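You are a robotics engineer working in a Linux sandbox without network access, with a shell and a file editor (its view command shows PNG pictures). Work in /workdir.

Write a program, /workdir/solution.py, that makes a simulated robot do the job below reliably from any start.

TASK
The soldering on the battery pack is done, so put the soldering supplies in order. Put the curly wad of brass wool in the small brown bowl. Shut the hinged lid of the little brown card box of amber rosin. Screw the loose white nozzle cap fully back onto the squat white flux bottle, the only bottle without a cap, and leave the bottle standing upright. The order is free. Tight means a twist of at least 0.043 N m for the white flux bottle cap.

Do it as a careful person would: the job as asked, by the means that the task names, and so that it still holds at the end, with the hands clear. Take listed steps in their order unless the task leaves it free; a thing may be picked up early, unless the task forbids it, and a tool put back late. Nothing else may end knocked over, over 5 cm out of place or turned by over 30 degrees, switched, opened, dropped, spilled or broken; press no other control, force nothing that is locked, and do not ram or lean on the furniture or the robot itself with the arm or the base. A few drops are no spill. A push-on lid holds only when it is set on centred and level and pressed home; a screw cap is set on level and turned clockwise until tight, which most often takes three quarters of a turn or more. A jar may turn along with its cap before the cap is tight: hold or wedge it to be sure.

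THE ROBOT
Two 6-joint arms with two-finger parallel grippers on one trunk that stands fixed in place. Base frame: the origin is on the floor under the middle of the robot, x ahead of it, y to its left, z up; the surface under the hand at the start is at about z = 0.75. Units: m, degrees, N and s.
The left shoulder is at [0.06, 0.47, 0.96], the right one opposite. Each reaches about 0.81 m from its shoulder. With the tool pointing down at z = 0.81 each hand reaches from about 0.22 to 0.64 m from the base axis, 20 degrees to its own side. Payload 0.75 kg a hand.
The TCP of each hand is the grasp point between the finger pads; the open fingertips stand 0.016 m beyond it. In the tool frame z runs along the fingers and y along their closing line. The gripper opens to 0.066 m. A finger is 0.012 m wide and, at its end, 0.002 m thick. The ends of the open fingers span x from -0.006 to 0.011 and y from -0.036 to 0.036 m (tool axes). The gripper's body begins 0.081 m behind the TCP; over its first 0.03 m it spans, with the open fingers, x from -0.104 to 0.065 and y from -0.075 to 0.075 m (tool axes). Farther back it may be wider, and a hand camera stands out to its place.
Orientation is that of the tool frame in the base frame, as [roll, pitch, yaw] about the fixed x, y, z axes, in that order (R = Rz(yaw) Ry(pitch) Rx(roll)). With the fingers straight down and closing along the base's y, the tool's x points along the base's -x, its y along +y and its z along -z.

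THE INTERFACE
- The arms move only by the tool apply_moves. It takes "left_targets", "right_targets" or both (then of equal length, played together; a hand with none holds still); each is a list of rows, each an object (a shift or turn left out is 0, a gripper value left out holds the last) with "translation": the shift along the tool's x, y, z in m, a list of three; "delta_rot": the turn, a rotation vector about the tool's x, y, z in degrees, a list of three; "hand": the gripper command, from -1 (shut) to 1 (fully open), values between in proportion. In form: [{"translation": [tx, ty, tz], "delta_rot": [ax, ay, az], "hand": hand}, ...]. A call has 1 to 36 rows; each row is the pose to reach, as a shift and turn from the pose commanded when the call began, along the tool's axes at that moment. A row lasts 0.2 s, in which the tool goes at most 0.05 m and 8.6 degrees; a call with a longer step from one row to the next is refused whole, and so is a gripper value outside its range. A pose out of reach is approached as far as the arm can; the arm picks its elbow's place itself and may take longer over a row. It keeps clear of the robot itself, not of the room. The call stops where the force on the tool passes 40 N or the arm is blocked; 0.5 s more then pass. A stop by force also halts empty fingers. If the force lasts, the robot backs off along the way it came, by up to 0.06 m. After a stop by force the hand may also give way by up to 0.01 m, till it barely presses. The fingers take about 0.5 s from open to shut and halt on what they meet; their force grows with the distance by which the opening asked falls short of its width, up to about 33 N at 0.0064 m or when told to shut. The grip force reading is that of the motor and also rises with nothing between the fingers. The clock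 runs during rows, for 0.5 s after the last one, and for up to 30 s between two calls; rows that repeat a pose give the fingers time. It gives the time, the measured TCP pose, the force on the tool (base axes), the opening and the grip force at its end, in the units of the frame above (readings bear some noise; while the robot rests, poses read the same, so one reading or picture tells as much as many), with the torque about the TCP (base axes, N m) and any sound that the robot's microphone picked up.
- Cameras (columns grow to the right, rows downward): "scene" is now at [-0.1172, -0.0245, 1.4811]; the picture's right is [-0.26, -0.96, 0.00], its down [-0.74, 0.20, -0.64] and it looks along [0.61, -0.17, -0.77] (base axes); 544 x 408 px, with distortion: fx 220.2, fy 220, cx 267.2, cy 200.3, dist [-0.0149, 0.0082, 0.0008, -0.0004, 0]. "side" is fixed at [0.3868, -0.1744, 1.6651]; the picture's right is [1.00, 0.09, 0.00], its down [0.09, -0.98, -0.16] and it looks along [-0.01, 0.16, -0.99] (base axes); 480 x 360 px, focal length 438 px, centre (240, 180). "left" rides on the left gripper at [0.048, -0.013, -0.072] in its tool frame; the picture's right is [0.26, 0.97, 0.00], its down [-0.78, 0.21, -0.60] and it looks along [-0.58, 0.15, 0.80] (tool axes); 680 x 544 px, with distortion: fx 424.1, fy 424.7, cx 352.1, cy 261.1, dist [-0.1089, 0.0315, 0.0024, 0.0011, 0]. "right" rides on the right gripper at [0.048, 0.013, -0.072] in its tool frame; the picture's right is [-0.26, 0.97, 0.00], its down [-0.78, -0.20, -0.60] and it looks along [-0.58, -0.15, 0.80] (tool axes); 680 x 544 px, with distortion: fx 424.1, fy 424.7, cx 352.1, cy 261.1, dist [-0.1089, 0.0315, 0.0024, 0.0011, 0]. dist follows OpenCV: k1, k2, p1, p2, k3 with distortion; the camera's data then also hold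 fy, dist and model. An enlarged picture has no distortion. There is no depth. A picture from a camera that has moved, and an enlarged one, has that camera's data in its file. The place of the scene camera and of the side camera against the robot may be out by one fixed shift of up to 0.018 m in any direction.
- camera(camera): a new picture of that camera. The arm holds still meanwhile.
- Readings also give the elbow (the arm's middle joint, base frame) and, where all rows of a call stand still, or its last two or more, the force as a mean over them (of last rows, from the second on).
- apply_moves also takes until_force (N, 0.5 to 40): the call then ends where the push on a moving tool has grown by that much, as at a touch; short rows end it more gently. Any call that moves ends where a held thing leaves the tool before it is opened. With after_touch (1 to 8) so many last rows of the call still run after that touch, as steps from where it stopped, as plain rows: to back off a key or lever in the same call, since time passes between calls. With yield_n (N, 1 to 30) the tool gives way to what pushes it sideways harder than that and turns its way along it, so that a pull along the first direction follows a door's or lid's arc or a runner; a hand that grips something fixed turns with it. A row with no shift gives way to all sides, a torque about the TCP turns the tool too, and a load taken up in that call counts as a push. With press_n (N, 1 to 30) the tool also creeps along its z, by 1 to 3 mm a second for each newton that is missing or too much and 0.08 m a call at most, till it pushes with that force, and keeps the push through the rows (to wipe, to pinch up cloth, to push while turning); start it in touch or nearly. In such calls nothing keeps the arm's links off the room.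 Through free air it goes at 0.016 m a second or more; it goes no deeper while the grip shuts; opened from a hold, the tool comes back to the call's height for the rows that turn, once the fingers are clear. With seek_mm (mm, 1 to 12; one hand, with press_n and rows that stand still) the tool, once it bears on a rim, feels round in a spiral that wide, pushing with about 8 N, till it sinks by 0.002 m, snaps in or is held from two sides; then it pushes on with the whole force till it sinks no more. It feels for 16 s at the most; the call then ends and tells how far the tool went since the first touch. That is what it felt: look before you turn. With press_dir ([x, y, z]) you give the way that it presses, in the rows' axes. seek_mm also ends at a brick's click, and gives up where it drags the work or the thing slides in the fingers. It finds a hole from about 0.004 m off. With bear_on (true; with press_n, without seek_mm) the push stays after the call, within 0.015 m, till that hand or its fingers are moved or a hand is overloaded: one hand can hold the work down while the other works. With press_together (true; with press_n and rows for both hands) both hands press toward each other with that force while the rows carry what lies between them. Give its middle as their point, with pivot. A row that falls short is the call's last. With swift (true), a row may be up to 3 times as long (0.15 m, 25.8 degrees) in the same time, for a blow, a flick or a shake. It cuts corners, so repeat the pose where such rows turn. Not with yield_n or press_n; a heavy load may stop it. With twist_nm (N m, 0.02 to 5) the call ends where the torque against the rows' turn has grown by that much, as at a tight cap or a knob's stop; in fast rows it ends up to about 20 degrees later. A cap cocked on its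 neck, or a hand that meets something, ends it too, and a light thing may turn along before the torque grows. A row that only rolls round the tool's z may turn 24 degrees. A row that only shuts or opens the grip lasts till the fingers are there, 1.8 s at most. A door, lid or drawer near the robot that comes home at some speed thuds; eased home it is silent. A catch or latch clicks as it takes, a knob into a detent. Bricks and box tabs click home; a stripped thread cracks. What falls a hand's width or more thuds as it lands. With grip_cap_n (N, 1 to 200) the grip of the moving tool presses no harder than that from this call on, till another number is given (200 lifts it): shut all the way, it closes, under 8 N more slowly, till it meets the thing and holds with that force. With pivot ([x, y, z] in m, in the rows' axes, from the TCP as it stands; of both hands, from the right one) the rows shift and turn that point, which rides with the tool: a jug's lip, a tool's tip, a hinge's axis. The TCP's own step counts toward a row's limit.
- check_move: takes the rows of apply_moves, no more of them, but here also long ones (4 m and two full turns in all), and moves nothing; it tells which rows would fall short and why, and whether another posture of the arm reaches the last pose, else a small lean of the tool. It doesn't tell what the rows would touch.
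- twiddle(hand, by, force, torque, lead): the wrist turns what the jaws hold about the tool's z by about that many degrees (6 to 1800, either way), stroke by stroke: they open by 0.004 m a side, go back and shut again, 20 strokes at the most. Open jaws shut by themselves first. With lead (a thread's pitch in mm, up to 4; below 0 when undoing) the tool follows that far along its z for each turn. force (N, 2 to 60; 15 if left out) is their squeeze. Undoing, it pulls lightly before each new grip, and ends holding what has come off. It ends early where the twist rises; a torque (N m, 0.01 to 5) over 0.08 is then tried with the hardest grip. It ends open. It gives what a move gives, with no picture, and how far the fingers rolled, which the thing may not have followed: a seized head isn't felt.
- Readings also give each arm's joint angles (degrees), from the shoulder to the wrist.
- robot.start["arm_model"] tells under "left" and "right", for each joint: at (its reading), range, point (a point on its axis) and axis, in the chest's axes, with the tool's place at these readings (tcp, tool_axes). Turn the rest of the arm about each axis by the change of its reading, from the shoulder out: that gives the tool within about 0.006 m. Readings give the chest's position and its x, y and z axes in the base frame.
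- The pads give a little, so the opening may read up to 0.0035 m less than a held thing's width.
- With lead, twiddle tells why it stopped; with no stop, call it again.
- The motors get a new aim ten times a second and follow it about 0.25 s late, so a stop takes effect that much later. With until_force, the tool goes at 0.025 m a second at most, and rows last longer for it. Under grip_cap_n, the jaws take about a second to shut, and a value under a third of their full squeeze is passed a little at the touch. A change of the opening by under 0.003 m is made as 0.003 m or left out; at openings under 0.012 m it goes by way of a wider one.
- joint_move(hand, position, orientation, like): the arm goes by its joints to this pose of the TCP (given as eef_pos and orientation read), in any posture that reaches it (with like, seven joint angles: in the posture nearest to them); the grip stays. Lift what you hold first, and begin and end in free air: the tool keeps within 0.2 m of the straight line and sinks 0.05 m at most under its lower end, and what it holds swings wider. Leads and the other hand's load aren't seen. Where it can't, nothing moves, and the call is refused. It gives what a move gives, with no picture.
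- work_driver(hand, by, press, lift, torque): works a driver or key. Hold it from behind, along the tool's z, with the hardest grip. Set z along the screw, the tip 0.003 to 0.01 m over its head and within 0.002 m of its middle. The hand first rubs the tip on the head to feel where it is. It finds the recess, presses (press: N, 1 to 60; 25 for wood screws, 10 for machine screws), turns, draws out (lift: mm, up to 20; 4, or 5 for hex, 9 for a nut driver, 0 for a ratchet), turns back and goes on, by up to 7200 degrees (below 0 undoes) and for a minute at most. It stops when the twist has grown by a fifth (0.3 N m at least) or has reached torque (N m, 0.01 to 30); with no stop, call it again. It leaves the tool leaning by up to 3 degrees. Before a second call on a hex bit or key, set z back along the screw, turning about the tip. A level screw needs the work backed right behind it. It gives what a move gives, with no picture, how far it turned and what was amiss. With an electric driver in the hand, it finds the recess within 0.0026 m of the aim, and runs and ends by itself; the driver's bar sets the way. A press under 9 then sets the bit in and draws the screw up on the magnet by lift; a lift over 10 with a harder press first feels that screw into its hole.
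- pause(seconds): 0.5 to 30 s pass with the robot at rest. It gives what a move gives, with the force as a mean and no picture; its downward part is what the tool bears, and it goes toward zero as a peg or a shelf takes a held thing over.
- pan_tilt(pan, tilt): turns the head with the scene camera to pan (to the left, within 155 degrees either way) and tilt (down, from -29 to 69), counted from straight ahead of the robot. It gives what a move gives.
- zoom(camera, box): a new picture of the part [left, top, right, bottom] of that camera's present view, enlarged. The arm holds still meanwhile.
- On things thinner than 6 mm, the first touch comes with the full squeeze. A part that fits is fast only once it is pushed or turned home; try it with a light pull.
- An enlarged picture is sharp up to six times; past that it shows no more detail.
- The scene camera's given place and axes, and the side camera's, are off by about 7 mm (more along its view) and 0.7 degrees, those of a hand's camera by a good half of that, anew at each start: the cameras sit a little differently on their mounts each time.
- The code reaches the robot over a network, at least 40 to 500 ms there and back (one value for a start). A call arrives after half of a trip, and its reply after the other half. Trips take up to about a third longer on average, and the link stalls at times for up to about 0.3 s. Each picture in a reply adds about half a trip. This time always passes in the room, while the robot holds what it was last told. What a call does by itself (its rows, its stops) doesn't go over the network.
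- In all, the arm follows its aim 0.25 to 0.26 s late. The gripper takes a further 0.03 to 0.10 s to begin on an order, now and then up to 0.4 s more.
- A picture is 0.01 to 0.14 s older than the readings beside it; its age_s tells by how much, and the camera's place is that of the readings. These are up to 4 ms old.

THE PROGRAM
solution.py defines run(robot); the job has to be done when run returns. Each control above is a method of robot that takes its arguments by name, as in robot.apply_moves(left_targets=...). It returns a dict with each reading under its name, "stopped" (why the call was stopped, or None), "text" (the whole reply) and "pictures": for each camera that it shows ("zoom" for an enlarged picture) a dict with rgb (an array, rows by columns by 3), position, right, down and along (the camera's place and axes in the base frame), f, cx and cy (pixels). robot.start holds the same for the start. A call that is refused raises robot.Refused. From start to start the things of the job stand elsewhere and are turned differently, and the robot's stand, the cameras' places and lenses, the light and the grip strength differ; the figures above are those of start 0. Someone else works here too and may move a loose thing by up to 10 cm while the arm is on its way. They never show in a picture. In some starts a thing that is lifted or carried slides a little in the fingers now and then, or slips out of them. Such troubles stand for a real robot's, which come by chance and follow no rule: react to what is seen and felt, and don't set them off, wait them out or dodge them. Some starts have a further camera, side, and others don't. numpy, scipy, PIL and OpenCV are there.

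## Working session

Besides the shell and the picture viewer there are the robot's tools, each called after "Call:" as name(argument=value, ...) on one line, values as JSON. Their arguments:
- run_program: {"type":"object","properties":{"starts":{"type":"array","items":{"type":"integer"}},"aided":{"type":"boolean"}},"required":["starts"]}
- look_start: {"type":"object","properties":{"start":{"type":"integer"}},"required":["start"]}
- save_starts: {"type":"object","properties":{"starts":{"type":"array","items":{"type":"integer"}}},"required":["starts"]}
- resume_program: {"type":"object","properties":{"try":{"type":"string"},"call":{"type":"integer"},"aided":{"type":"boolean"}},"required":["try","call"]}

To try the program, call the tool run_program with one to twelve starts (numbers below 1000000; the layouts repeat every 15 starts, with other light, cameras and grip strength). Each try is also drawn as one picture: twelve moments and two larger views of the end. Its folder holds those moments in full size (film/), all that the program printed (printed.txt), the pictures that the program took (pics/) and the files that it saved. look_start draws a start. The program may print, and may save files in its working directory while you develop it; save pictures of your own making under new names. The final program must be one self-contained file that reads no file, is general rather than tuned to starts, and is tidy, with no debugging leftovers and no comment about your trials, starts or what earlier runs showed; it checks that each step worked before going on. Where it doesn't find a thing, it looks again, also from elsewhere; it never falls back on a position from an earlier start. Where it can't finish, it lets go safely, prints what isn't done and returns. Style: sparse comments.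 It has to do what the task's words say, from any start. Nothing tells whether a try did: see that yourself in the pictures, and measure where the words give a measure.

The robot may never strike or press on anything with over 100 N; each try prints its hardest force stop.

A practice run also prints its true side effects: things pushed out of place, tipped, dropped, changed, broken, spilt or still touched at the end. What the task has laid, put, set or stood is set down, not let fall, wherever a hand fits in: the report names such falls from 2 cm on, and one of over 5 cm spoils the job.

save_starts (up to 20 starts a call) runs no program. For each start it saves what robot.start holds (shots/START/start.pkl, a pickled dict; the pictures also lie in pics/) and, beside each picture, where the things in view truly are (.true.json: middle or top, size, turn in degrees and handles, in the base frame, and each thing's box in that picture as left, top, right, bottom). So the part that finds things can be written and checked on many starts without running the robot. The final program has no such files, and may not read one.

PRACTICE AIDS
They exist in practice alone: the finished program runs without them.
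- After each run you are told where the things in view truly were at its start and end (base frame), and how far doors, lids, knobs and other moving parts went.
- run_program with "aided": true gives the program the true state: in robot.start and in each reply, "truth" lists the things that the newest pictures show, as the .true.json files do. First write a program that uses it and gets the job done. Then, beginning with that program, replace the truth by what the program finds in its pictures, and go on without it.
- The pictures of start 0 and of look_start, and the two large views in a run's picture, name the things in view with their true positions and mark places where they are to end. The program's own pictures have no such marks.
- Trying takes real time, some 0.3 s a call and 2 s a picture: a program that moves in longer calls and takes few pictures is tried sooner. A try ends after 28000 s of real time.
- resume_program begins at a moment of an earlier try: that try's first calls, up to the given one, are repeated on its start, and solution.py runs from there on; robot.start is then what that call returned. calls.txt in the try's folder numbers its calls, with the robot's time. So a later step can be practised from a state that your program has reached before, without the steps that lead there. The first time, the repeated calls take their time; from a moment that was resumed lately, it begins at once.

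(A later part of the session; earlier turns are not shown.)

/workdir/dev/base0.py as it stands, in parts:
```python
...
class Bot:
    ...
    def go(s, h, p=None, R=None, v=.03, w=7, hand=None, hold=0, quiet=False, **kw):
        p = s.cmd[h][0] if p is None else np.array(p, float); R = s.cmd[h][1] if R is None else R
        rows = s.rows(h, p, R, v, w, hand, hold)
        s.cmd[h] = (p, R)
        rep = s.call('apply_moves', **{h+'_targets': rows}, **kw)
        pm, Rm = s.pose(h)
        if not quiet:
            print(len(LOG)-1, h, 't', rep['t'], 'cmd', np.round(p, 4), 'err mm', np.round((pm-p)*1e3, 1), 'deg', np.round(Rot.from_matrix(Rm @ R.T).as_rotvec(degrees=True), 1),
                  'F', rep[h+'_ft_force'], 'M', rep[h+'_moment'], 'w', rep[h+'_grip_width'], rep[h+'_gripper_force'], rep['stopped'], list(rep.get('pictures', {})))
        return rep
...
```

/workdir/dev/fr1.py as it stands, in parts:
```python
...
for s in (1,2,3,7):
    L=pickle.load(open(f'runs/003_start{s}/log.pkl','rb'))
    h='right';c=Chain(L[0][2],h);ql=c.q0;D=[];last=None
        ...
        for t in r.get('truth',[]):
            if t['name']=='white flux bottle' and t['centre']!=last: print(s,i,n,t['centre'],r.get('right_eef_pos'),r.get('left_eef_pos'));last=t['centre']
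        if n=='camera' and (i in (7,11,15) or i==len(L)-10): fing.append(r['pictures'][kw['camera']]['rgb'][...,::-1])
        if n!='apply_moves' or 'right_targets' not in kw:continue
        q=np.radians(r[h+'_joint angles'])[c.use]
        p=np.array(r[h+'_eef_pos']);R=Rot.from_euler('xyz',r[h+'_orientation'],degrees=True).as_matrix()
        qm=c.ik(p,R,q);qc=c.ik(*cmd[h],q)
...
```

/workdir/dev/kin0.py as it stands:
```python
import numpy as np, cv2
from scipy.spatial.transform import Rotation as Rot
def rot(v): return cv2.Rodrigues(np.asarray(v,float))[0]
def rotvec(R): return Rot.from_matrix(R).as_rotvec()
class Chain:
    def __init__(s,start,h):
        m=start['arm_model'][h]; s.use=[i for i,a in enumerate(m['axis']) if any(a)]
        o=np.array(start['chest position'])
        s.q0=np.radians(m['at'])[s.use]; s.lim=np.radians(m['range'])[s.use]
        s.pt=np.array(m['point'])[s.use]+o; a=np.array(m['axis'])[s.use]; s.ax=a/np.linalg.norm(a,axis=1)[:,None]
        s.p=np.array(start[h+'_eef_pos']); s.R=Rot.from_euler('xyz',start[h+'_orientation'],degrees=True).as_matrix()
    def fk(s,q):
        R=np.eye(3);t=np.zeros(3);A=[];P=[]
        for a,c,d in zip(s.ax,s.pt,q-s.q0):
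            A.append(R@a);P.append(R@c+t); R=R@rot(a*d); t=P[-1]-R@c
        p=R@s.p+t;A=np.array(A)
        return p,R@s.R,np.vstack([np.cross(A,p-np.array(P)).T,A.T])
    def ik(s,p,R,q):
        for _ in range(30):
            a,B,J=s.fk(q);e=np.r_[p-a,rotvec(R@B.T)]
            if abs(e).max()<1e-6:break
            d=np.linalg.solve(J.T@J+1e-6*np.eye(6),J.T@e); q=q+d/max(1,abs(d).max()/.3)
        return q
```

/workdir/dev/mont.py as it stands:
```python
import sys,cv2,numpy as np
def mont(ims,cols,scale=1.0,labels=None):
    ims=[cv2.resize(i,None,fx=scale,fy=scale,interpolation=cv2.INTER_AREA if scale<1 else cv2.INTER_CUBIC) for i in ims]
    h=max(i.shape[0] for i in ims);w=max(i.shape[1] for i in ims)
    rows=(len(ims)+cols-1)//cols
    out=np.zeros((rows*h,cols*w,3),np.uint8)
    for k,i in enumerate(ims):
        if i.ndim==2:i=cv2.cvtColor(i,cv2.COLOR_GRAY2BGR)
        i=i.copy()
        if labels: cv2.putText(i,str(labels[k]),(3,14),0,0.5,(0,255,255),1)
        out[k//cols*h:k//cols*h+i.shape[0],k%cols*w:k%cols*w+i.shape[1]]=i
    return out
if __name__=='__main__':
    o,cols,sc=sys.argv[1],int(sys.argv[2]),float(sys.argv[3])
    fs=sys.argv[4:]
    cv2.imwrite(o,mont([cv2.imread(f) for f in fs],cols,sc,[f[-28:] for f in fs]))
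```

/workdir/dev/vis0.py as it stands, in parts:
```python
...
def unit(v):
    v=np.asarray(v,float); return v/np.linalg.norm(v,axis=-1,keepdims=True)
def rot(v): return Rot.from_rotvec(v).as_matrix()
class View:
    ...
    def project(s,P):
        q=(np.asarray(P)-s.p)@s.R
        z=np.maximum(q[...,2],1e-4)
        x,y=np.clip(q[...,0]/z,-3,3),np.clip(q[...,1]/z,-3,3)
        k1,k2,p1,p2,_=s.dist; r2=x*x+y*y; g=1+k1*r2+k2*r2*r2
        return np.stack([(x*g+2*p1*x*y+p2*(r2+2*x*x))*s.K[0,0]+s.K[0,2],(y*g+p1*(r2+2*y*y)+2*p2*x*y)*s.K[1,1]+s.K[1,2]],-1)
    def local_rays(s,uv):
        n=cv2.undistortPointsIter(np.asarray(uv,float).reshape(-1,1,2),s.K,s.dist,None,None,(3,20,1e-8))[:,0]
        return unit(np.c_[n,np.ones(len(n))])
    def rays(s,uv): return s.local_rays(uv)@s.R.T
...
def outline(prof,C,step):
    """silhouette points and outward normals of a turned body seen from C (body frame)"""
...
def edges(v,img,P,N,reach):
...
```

View /workdir/view/a.png

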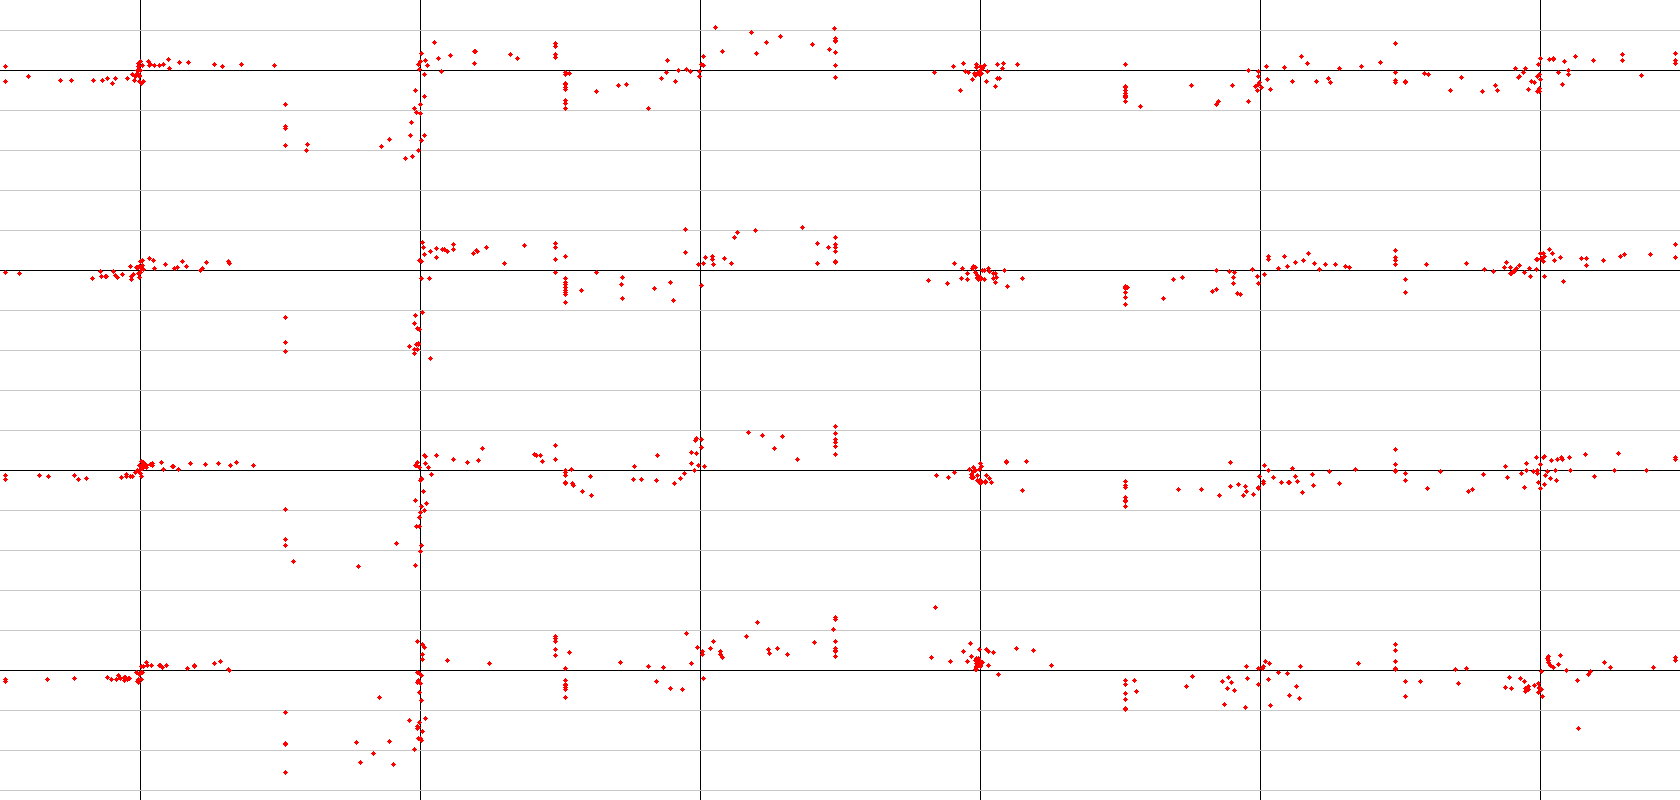

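View /workdir/view/b.png

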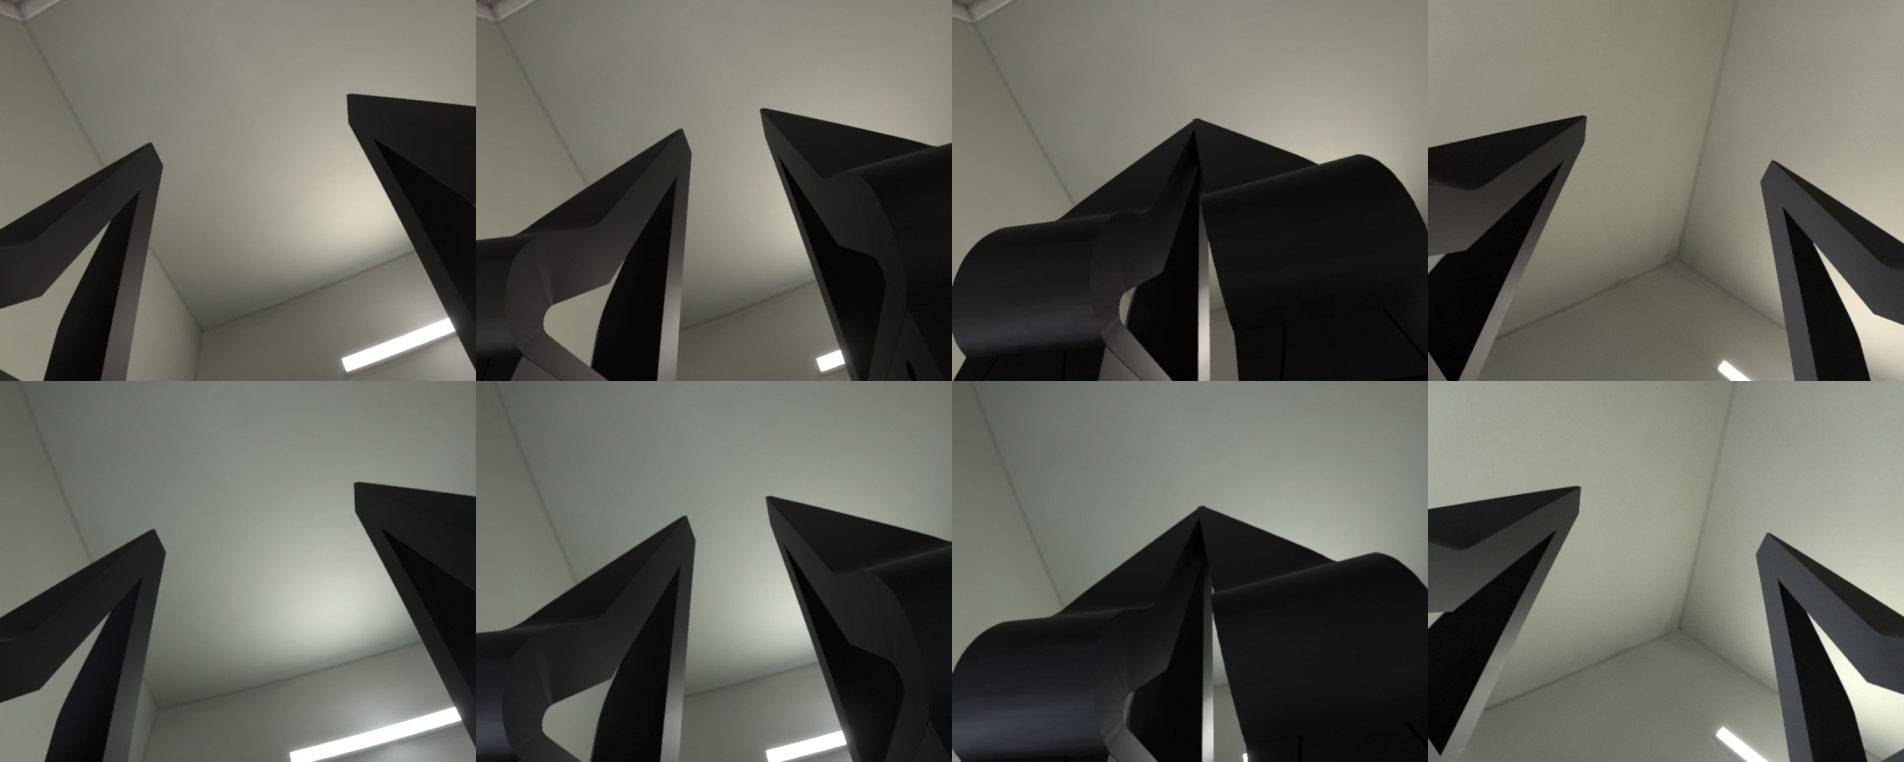

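```bash
cd /workdir; cat > dev/fing0.py <<'E'
import pickle,sys
sys.path.insert(0,'dev')
from vis0 import *
from mont import mont
np.set_printoptions(precision=2,suppress=True,linewidth=200)
S=[]
for s in (1,2,3,7):
    L=pickle.load(open(f'runs/003_start{s}/log.pkl','rb'))
    for h,ids in (('right',(7,9,11)),('left',(len(L)-10,len(L)-8,len(L)-6))):
        g=[]
        for i in ids:
            r=L[i-1][2];v=View(L[i][2]['pictures'][h])
            p=np.array(r[h+'_eef_pos']);R=Rot.from_euler('xyz',r[h+'_orientation'],degrees=True).as_matrix()
            g.append((v,r[h+'_grip_width'],R.T@(v.p-p),R.T@v.R))
        S.append((s,h,g))
nom={}
for h in('right','left'):
    G=[x for s,hh,g in S if hh==h for x in g]
    nom[h]=(np.mean([x[2] for x in G],0),Rot.from_matrix([x[3] for x in G]).mean().as_matrix())
    print(h,nom[h][0]*1e3,np.std([x[2] for x in G],0)*1e3,np.array2string(nom[h][1].T,precision=4),[x[1] for x in G[:3]])
def setv(v,h,x): v.p=nom[h][0]+x[:3]*1e-3;v.R=rot(np.radians(x[3:]))@nom[h][1]
v=S[0][2][0][0];setv(v,'right',np.zeros(6))
for sg,uv in((-1,[(215,204),(232,237),(182,540),(60,340)]),(1,[(496,136),(499,176),(672,535),(670,215)])):
    d=v.rays(uv);print((v.p+d*((sg*.033-v.p[1])/d[:,1:2]))*1e3)
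# model: far edge x at z=16 and z=-20; near (outer) edge x,y at z=16 and z=-10 ; pad y offset at tip and at -20
m0=np.array([-5.,-14,6,2,14,14,0,0])
def segs(m,w):
    out=[]
    for sg in(-1,1):
        y=w*500
        for A,B,O in(((m[0],y+m[6],16),(m[1],y+m[7],-20),(-1,0,0)),((m[0]+1.5,y+m[6],16),(m[2]-1.5,y+m[6],16),(0,-1,0)),((m[2],y+m[3],16),(m[4],y+m[5],-10),(1,0,1))):
            out.append([np.array(q)*[1,sg,1]*1e-3 for q in (A,B,O)])
    return out
X=np.zeros((len(S),6));m=m0.copy()
for reach in(40,30,20,10,5,3,3):
    obs=[]
    for k,(s,h,g) in enumerate(S):
        for v,w,_,_ in g:
            setv(v,h,X[k])
            for j,(A,B,O) in enumerate(segs(m,w)):
                t=np.linspace(.05,(1.5,.95,.9)[j%3],(30,8,30)[j%3]);P=A+t[:,None]*(B-A);N=unit(np.cross(B-A,A-v.p));N=N*np.sign(N@O)
                e,n,ok,off=edges(v,-v.white,P,np.tile(N,(len(P),1)),reach)
                if ok.any():obs.append((k,h,w,j,v.local_rays(e[ok])))
    def f(x):
        m=x[:8];X=x[8:].reshape(-1,6);r=[]
        Rs=[rot(np.radians(X[k,3:]))@nom[S[k][1]][1] for k in range(len(S))];sg={}
        for k,h,w,j,d in obs:
            if w not in sg: sg[w]=segs(m,w)
            A,B,O=sg[w][j];N=unit(np.cross(B-A,A-nom[h][0]-X[k,:3]*1e-3));r.append(d@(Rs[k].T@N)*424)
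        return np.r_[np.concatenate(r),(X/[2,2,2,.3,.3,.3]).ravel()*.5,(m-m0)/30]
    sol=least_squares(f,np.r_[m,X.ravel()],loss='soft_l1',f_scale=reach/10,max_nfev=15);m=sol.x[:8];X=sol.x[8:].reshape(-1,6)
    print(m,np.median(abs(sol.fun)),np.percentile(abs(sol.fun),95))
for k,(s,h,g) in enumerate(S):print(s,h,X[k])
pickle.dump((nom,m,{(s,h):X[k] for k,(s,h,g) in enumerate(S)}),open('dev/fing.pkl','wb'))
ims=[]
for k in(0,3):
  for v,w,_,_ in S[k][2][::2]:
    setv(v,S[k][1],X[k]);im=v.rgb[...,::-1].copy()
    for A,B,O in segs(m,w):
        for q in v.project(A+np.linspace(0,1,12)[:,None]*(B-A)):cv2.circle(im,tuple(np.int32(np.round(q))),1,(0,0,255),-1)
    ims.append(im)
cv2.imwrite('view/a.png',mont(ims,4,.7))
E
time python3 dev/fing0.py
```

```text
right [ 48.27  12.48 -72.57] [0.31 0.41 0.87] [[-0.2559  0.9667  0.0002]
 [-0.7759 -0.2052 -0.5966]
 [-0.5767 -0.1528  0.8026]] [0.066, 0.046, 0.026]
left [ 49.92 -13.15 -72.12] [0.63 0.87 1.41] [[ 0.2562  0.9666  0.0003]
 [-0.7755  0.2058 -0.5968]
 [-0.577   0.1527  0.8024]] [0.066, 0.046, 0.026]
[[  8.5  -33.    18.39]
 [ -1.7  -33.    18.56]
 [-16.48 -33.   -47.57]
 [ 20.78 -33.   -37.73]]
[[ 12.06  33.     9.94]
 [  2.87  33.    10.01]
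 [ -6.81  33.   -56.5 ]
 [ 26.1   33.   -44.51]]
[ -2.15 -16.23   8.54   2.35  13.36  13.65   0.24   4.81] 0.5326497872637128 8.122499087094301
[ -3.38 -16.76   7.87   1.95  11.97  16.26  -0.03   5.32] 0.7208664353938348 9.723073112143977
[ -3.21 -16.8    7.83   1.9   12.04  15.83  -0.03   5.11] 0.6452977451782402 9.402785084186714
[ -3.1  -17.02   6.97   2.15  12.02  13.95  -0.06   4.29] 0.23366500287247735 2.23052192746936
[ -3.09 -16.43   6.74   2.13  11.95  13.54  -0.02   3.78] 0.1122371960365225 0.48758926637395344
[ -3.18 -16.33   6.65   2.06  11.85  13.49  -0.01   3.67] 0.099390165003048 0.29464658315571113
[ -3.18 -16.32   6.66   2.06  11.85  13.49  -0.01   3.66] 0.10068667640037302 0.2949131968970895
1 right [-2.61 -1.31 -0.57  0.02 -0.02 -0.05]
1 left [ 2.56 -2.24 -1.92 -0.06  0.09 -0.01]
2 right [-2.12 -2.14  1.87  0.46  0.58 -0.37]
2 left [ 0.2  -0.04 -3.13 -0.09 -0.   -0.35]
3 right [ 0.7   3.91 -4.86  0.8   0.02  0.11]
3 left [-8.55  0.71  5.79 -0.35 -0.04 -0.04]
7 right [ 0.33 -1.79  3.46 -0.13 -0.14  0.32]
7 left [ 4.07 -3.31 -6.49  0.08 -0.13 -0.11]
real	0m17.127s
user	0m22.227s
sys	0m0.152s
```

View /workdir/view/a.png

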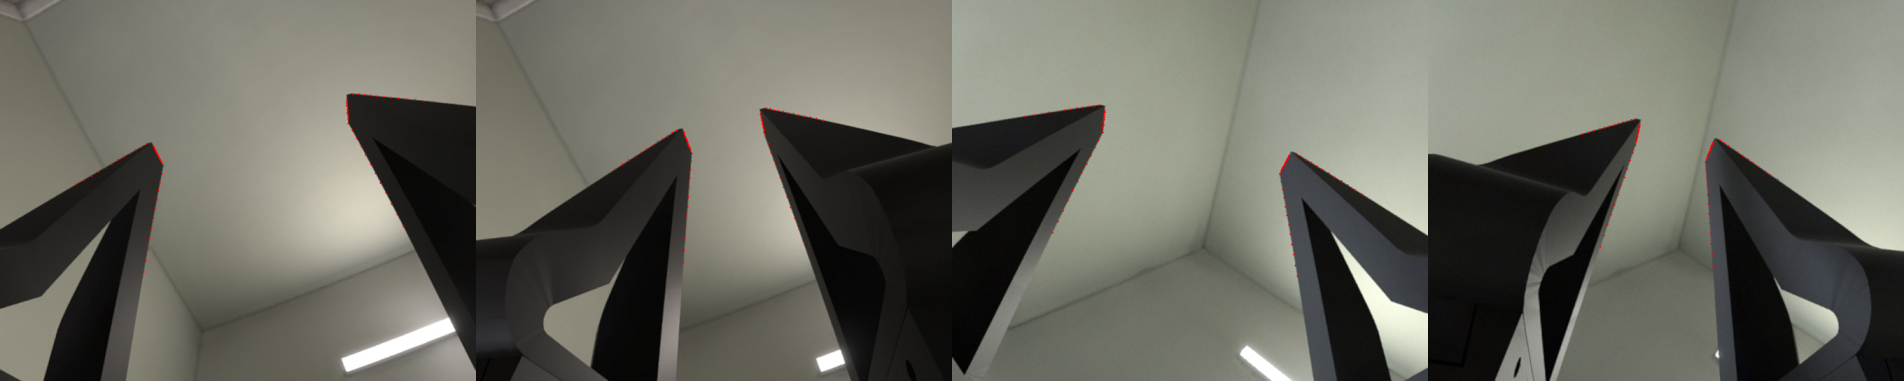

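```bash
cd /workdir; cat > dev/err1.py <<'E'
import pickle,sys
sys.path.insert(0,'dev')
from vis0 import *
from kin0 import Chain,rotvec
from mont import mont
np.set_printoptions(precision=1,suppress=True,linewidth=200)
nom,m,XM=pickle.load(open('dev/fing.pkl','rb'))
PR={'white flux bottle':np.array([(21,0),(24.6,3.5),(24.6,46),(19.7,53.8),(8.1,57.3),(8.1,70)])*1e-3,'white flux bottle cap':np.array([(10.7,0),(10.7,13.1),(4.8,13.1),(1.6,36)])*1e-3}
out={}
for s in (1,2,3,7):
    L=pickle.load(open(f'runs/003_start{s}/log.pkl','rb'));T={}
    for n,kw,r,c in L:
        for t in r.get('truth',[]):T.setdefault(t['name'],t)
    for i,(n,kw,r,c) in enumerate(L):
        seen={t['name']:t for t in r.get('truth',[])};T.update(seen)
        if n!='camera' or i<16 or i>len(L)-12:continue
        h=kw['camera'];v=View(r['pictures'][h]);rd=L[i-1][2]
        p=np.array(rd[h+'_eef_pos']);R=Rot.from_euler('xyz',rd[h+'_orientation'],degrees=True).as_matrix()
        cp=nom[h][0]+XM[s,h][:3]*1e-3;cR=rot(np.radians(XM[s,h][3:]))@nom[h][1]
        def setp(x):
            Rt=rot(x[3:])@R;v.p=p+x[:3]+Rt@cp;v.R=Rt@cR
        names=[k for k in PR if k in seen and 'box' in seen[k]]
        if not names: print(s,i,'none');continue
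        pos={k:np.r_[T[k]['centre'][:2],.75] for k in PR if k in T}
        def f0(x):
            setp(x);o=[]
            for k in names:
                uv=v.project(outline(PR[k],v.p-pos[k],.002)[0]+pos[k]);o.append(np.r_[uv.min(0),uv.max(0)]-seen[k]['box'])
            return np.r_[np.concatenate(o),x[:3]/.005,x[3:]/.03]
        x=least_squares(f0,np.zeros(6)+1e-3,loss='soft_l1',diff_step=.05).x
        for reach in(15,8,5,3,3):
            setp(x);A=[]
            for k in pos:
                P,N=outline(PR[k],v.p-pos[k],.001);P=P+pos[k];e,nn,ok,off=edges(v,v.white,P,N,reach);A.append((P[ok],e[ok],nn[ok]))
            P,e,nn=map(np.vstack,zip(*A))
            def f(x):
                setp(x);return np.r_[((v.project(P)-e)*nn).sum(1),x[:3]/.03*reach/3,x[3:]/.2*reach/3]
            sol=least_squares(f,x,loss='cauchy',f_scale=reach/6,x_scale=[.001]*3+[.01]*3);x=sol.x
        setp(x);Rt=rot(x[3:])@R
        print(s,i,h,'dp',x[:3]*1e3,'dR base',np.degrees(x[3:]),'tool',np.degrees(R.T@x[3:]),'n',[len(a[0]) for a in A],'res %.2f'%np.median(abs(sol.fun)),'q',np.round(rd[h+'_joint angles'])[[0,1,3,5,6]])
        out[s,i]=(h,rd,x)
pickle.dump(out,open('dev/err1.pkl','wb'))
E
time python3 dev/err1.py
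```

```text
1 18 none
1 20 none
1 22 none
1 24 none
1 26 none
1 28 none
1 30 none
1 67 none
1 69 none
1 71 none
2 18 none
2 20 none
2 22 none
2 24 none
2 26 none
2 28 none
2 30 none
2 67 none
2 69 none
2 71 none
3 18 none
3 20 none
3 22 none
3 24 none
3 26 none
3 28 none
3 30 none
3 67 none
3 69 none
3 71 none
7 18 none
7 20 none
7 22 none
7 24 none
7 26 none
7 28 none
7 30 none
7 67 none
7 69 none
7 71 none
real	0m1.536s
user	0m1.546s
sys	0m0.171s
```

```bash
cd /workdir; python3 - <<'E'
s=open('dev/err1.py').read()
a=s.index("        names=[k");b=s.index("        for reach in(15")
s=s[:a]+'''        pos={k:np.r_[T[k]['centre'][:2],.75] for k in PR if k in T}
        setp(np.zeros(6));best=(-1e9,);PN=[outline(PR[k],v.p-pos[k],.003) for k in pos]
        P=np.vstack([a[0]+pos[k] for a,k in zip(PN,pos)]);N=np.vstack([a[1] for a in PN])
        for d in np.mgrid[-30:31:3,-30:31:3,-10:11:10].reshape(3,-1).T*1e-3:
            d=v.R@d;a=v.project(P-.002*N-d);b=v.project(P+.002*N-d)
            sc=np.nansum(map_coordinates(v.white,a.T[::-1],order=0,cval=np.nan)-map_coordinates(v.white,b.T[::-1],order=0,cval=np.nan))
            if sc>best[0]:best=(sc,d)
        x=np.r_[best[1],0,0,0]
'''+s[b:]
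open('dev/err1.py','w').write(s)
E
time python3 dev/err1.py
```

```text
1 18 right dp [-3.4  1.   2.1] dR base [ 3.8  2.8 -5.9] tool [-5.7 -0.1  5. ] n [226, 90] res 0.09 q [38. 29. 69. 92.  1.]
1 20 right dp [-1.9 -2.1  2.5] dR base [ 4.2  2.9 -6. ] tool [-3.1 -4.1  6. ] n [222, 84] res 0.09 q [ 39.  43.  54.  84. -49.]
1 22 right dp [-1.9 -1.2  2.5] dR base [ 4.3  2.9 -6.2] tool [-5.2 -0.4  6.2] n [220, 84] res 0.10 q [38. 44. 53. 84. -0.]
1 24 right dp [-0.2 -0.2  3.4] dR base [ 4.1  3.8 -6.1] tool [-3.3  4.5  6.1] n [118, 80] res 0.14 q [38. 44. 53. 83. 50.]
1 26 right dp [-0.9 -3.3  3.2] dR base [ 4.7  3.9 -6.9] tool [-4.3 -0.1  8.1] n [232, 92] res 0.12 q [41. 35. 73. 58.  0.]
1 28 right dp [  6.4 -11.2   2.3] dR base [ 5.1  4.4 -1.5] tool [-5.2  0.   4.5] n [234, 13] res 0.09 q [41. 39. 75. 38.  0.]
1 30 right dp [  8.7 -13.8   2.3] dR base [ 5.3  4.6 -1.2] tool [-4.7  0.   5.4] n [144, 0] res 0.09 q [41. 39. 80. 20.  0.]
1 67 left dp [ 0.   0.3 -1.9] dR base [ 1.5 -1.  -1.5] tool [-1.   0.3  2.1] n [240, 108] res 0.11 q [46. 39. 64. 52. -0.]
1 69 left dp [-1.1 -0.5 -2.3] dR base [ 1.7 -1.  -1.4] tool [-0.7  0.5  2.3] n [252, 116] res 0.13 q [46. 47. 64. 32. -0.]
1 71 left dp [-0.4 -1.1 -2.9] dR base [ 1.7 -1.2 -1.2] tool [-0.4  0.4  2.3] n [150, 70] res 0.15 q [46. 48. 68. 14. -1.]
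2 18 right dp [-1.1  2.6  0.7] dR base [ 0.2 -0.3 -1.3] tool [-0.2 -0.3  1.3] n [212, 90] res 0.08 q [39. 29. 69. 92.  1.]
2 20 right dp [-0.2  3.4  1.1] dR base [-0.4 -0.  -1.5] tool [0.1 0.4 1.5] n [205, 79] res 0.12 q [ 38.  44.  53.  84. -50.]
2 22 right dp [-1.   3.   1.1] dR base [ 0.   0.1 -1.5] tool [-0.1  0.1  1.5] n [203, 84] res 0.11 q [38. 44. 53. 83. -0.]
2 24 right dp [-0.9  3.7  1.3] dR base [ 0.3  0.2 -1.4] tool [-0.3  0.3  1.4] n [186, 86] res 0.13 q [38. 44. 53. 83. 50.]
2 26 right dp [-0.9  3.6  2.2] dR base [ 0.7  0.3 -0.5] tool [-0.6 -0.2  0.7] n [232, 100] res 0.09 q [40. 24. 92. 51.  0.]
2 28 right dp [-1.3  4.4  1.2] dR base [ 1.   0.7 -0.9] tool [-0.7 -0.1  1.4] n [238, 97] res 0.15 q [40. 29. 94. 29. -0.]
2 30 right dp [-1.7  4.8  1.1] dR base [ 1.5  0.4 -0.8] tool [-0.6 -0.6  1.5] n [146, 56] res 0.15 q [40. 29. 99. 12.  0.]
2 67 left dp [-2.2 -1.2  0.1] dR base [-0.2 -1.3 -3.4] tool [ 0.7 -1.   3.5] n [236, 88] res 0.11 q [51. 41. 60. 54.  0.]
2 69 left dp [-1.1 -0.3  1.6] dR base [ 0.3 -2.2 -2.8] tool [ 0.2 -1.2  3.4] n [213, 77] res 0.16 q [51. 49. 60. 34. -0.]
2 71 left dp [-1.5  1.8 -0.4] dR base [ 1.1 -2.4 -2.1] tool [ 0.  -0.7  3.3] n [133, 71] res 0.15 q [51. 50. 64. 16. -0.]
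3 18 right dp [ 2.4 -1.5  1.4] dR base [-2.3  0.3  1.8] tool [ 1.9  1.6 -1.5] n [224, 90] res 0.09 q [39. 29. 69. 92.  1.]
3 20 right dp [ 1.7 -1.9 -0.2] dR base [-2.7 -0.1  1.9] tool [ 0.2  2.7 -1.8] n [218, 82] res 0.09 q [ 38.  44.  53.  84. -49.]
3 22 right dp [ 1.  -1.9 -0.5] dR base [-2.4  0.1  1.9] tool [ 1.8  1.6 -1.9] n [218, 86] res 0.10 q [38. 44. 53. 84.  0.]
3 24 right dp [3.3 0.2 0.1] dR base [-2.6  1.1  1.9] tool [ 2.8  0.5 -1.8] n [128, 82] res 0.15 q [38. 44. 53. 83. 50.]
3 26 right dp [ 0.4 -0.9 -1.5] dR base [-2.6  0.1  2.2] tool [ 1.4  1.8 -2.6] n [234, 92] res 0.13 q [40. 35. 72. 59.  0.]
3 28 right dp [-0.6  0.2 -3.3] dR base [-2.9 -0.1  2.1] tool [ 1.   1.9 -2.9] n [236, 44] res 0.16 q [41. 40. 74. 38.  0.]
3 30 right dp [-5.4 11.6 -4.4] dR base [ -2.9   0.5 -19.4] tool [13.9  2.2 13.7] n [175, 0] res 0.14 q [41. 40. 80. 21.  0.]
3 67 left dp [-2.4 -1.7  1.1] dR base [-0.5 -0.9 -0.4] tool [-0.1 -1.   0.5] n [236, 108] res 0.08 q [46. 39. 64. 52.  0.]
3 69 left dp [-1.8 -1.1  1.5] dR base [-0.4 -0.9 -0.3] tool [-0.1 -0.9  0.4] n [197, 116] res 0.11 q [46. 47. 64. 32. -0.]
3 71 left dp [-1.8 -1.   2. ] dR base [-0.4 -0.9 -0.4] tool [ 0.1 -1.   0.5] n [113, 12] res 0.11 q [46. 48. 68. 14. -0.]
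7 18 right dp [-0.3 -1.5  0.9] dR base [ 0.4  2.  -0.3] tool [-1.6  1.3  0. ] n [222, 92] res 0.08 q [39. 29. 69. 91.  1.]
7 20 right dp [ 1.2 -3.1  0.6] dR base [ 0.5  1.9 -0. ] tool [-1.9 -0.4  0. ] n [214, 82] res 0.11 q [ 38.  43.  54.  83. -50.]
7 22 right dp [-0.3 -3.3  0.5] dR base [ 0.5  1.9 -0.2] tool [-1.5  1.2  0.2] n [216, 86] res 0.11 q [38. 43. 53. 83.  0.]
7 24 right dp [-1.1 -2.4  0.7] dR base [ 0.3  2.1 -0.2] tool [0.1 2.1 0.2] n [147, 84] res 0.12 q [38. 44. 53. 83. 50.]
7 26 right dp [ 0.4 -3.3 -0.2] dR base [ 0.2  1.8 -0.3] tool [-1.2  1.3  0.6] n [234, 96] res 0.09 q [40. 31. 80. 56.  0.]
7 28 right dp [ 2.3 -4.3 -1.1] dR base [ 0.2  2.  -1.2] tool [-0.7  1.4  1.8] n [252, 96] res 0.09 q [40. 35. 82. 35.  0.]
7 30 right dp [ 3.1 -5.6 -2. ] dR base [ 0.2  1.4 -1.1] tool [-0.1  1.   1.5] n [268, 13] res 0.10 q [40. 35. 87. 18.  1.]
7 67 left dp [3.8 8.  0.1] dR base [ 0.7  3.2 -2.2] tool [2.6 2.7 1.2] n [264, 108] res 0.09 q [48. 40. 63. 53.  0.]
7 69 left dp [ 5.9  9.6 -3. ] dR base [ 1.2  2.5 -1.3] tool [1.6 2.6 0.4] n [278, 116] res 0.17 q [48. 48. 63. 32.  0.]
7 71 left dp [ 8.5 10.6 -4.6] dR base [ 1.4  2.1 -0.8] tool [1.  2.5 0.1] n [278, 84] res 0.21 q [48. 48. 67. 15. -1.]
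real	0m8.458s
user	0m8.515s
sys	0m0.132s
```

```bash
cd /workdir; cat > dev/err2.py <<'E'
import pickle,sys
sys.path.insert(0,'dev')
from kin0 import *
from scipy.optimize import least_squares
np.set_printoptions(precision=1,suppress=True,linewidth=200)
out=pickle.load(open('dev/err1.pkl','rb'))
for s in(1,2,3,7):
    L=pickle.load(open(f'runs/003_start{s}/log.pkl','rb'));h='right';c=Chain(L[0][2],h);D=[]
    for i in(18,20,22,24,26,28,30):
        _,r,x=out[s,i];p=np.array(r[h+'_eef_pos']);R=Rot.from_euler('xyz',r[h+'_orientation'],degrees=True).as_matrix()
        D.append((c.ik(p,R,np.radians(r[h+'_joint angles'])[c.use]),p+x[:3],rot(x[3:])@R))
    def f(d):
        o=[]
        for q,p,R in D:
            a,B,_=c.fk(q+np.radians(d[:6]));o.append(np.r_[(p-a)*1e3-B@np.r_[d[6:8],0],np.degrees(rotvec(R@B.T))*2])
        return np.r_[np.concatenate(o),d/5]
    sol=least_squares(f,np.zeros(8),loss='cauchy');print(s,sol.x);print(sol.fun[:-8].reshape(-1,6)/[1,1,1,2,2,2])
E
python3 dev/err2.py
```

```text
1 [-2.1 -0.7  0.9  5.5 -0.4  3.2  0.6  1.2]
[[ 0.4 -0.2 -0.2 -0.1 -0.1  0.2]
 [-0.4  0.2 -0.2 -0.2 -0.3  0.1]
 [-0.7 -0.1 -0.4 -0.  -0.4 -0.2]
 [ 0.   0.3  0.4 -0.2  0.5 -0.1]
 [-1.1  0.4  0.7  0.   0.1  0.1]
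 [ 2.  -2.5 -0.2  0.2  0.   5.7]
 [ 0.8 -0.3  0.1  0.2  0.1  6.2]]
2 [ 0.4  0.1 -0.4 -0.   0.1  1.8  0.1  0. ]
[[-0.1 -0.5 -0.4  0.3  0.1  0. ]
 [ 1.2 -0.  -0.1 -0.5  0.2 -0.2]
 [ 0.4 -0.5 -0.  -0.1  0.3 -0.1]
 [ 0.6  0.   0.2  0.2  0.4 -0.1]
 [-0.1 -0.   0.9  0.3  0.2  0.8]
 [-0.3  0.4 -0.1  0.3  0.4  0.3]
 [-0.6  0.6 -0.1  0.5 -0.1  0.2]]
3 [ 0.5  1.2 -2.1 -1.9  2.6 -1.1 -0.5  0.1]
[[  0.5   0.3  -0.    0.1  -0.    0. ]
 [  1.8   0.1   0.3  -0.2  -0.2   0.1]
 [  0.7   0.3   0.    0.1  -0.    0.1]
 [  2.9   2.8   0.6  -0.1   0.9   0. ]
 [ -0.7  -0.5  -0.2   0.    0.1   0. ]
 [ -0.7  -1.3  -0.1  -0.1   0.2  -0.2]
 [ -5.1   8.   -0.1   0.1   0.2 -21.7]]
7 [-0.7  0.4 -0.8  1.5  1.5 -0.6  0.1 -0.5]
[[ 0.6  0.5 -0.6 -0.2  0.1 -0. ]
 [ 1.6 -0.3  0.  -0.1  0.   0.2]
 [ 0.3 -0.1 -0.  -0.1  0.1  0.1]
 [-0.   0.8  0.2 -0.2  0.2  0. ]
 [-0.2 -0.2  0.  -0.1  0.1  0.3]
 [-0.   0.1  0.3  0.1  0.5 -0.3]
 [-0.8 -0.2  0.2  0.2  0.  -0. ]]
```

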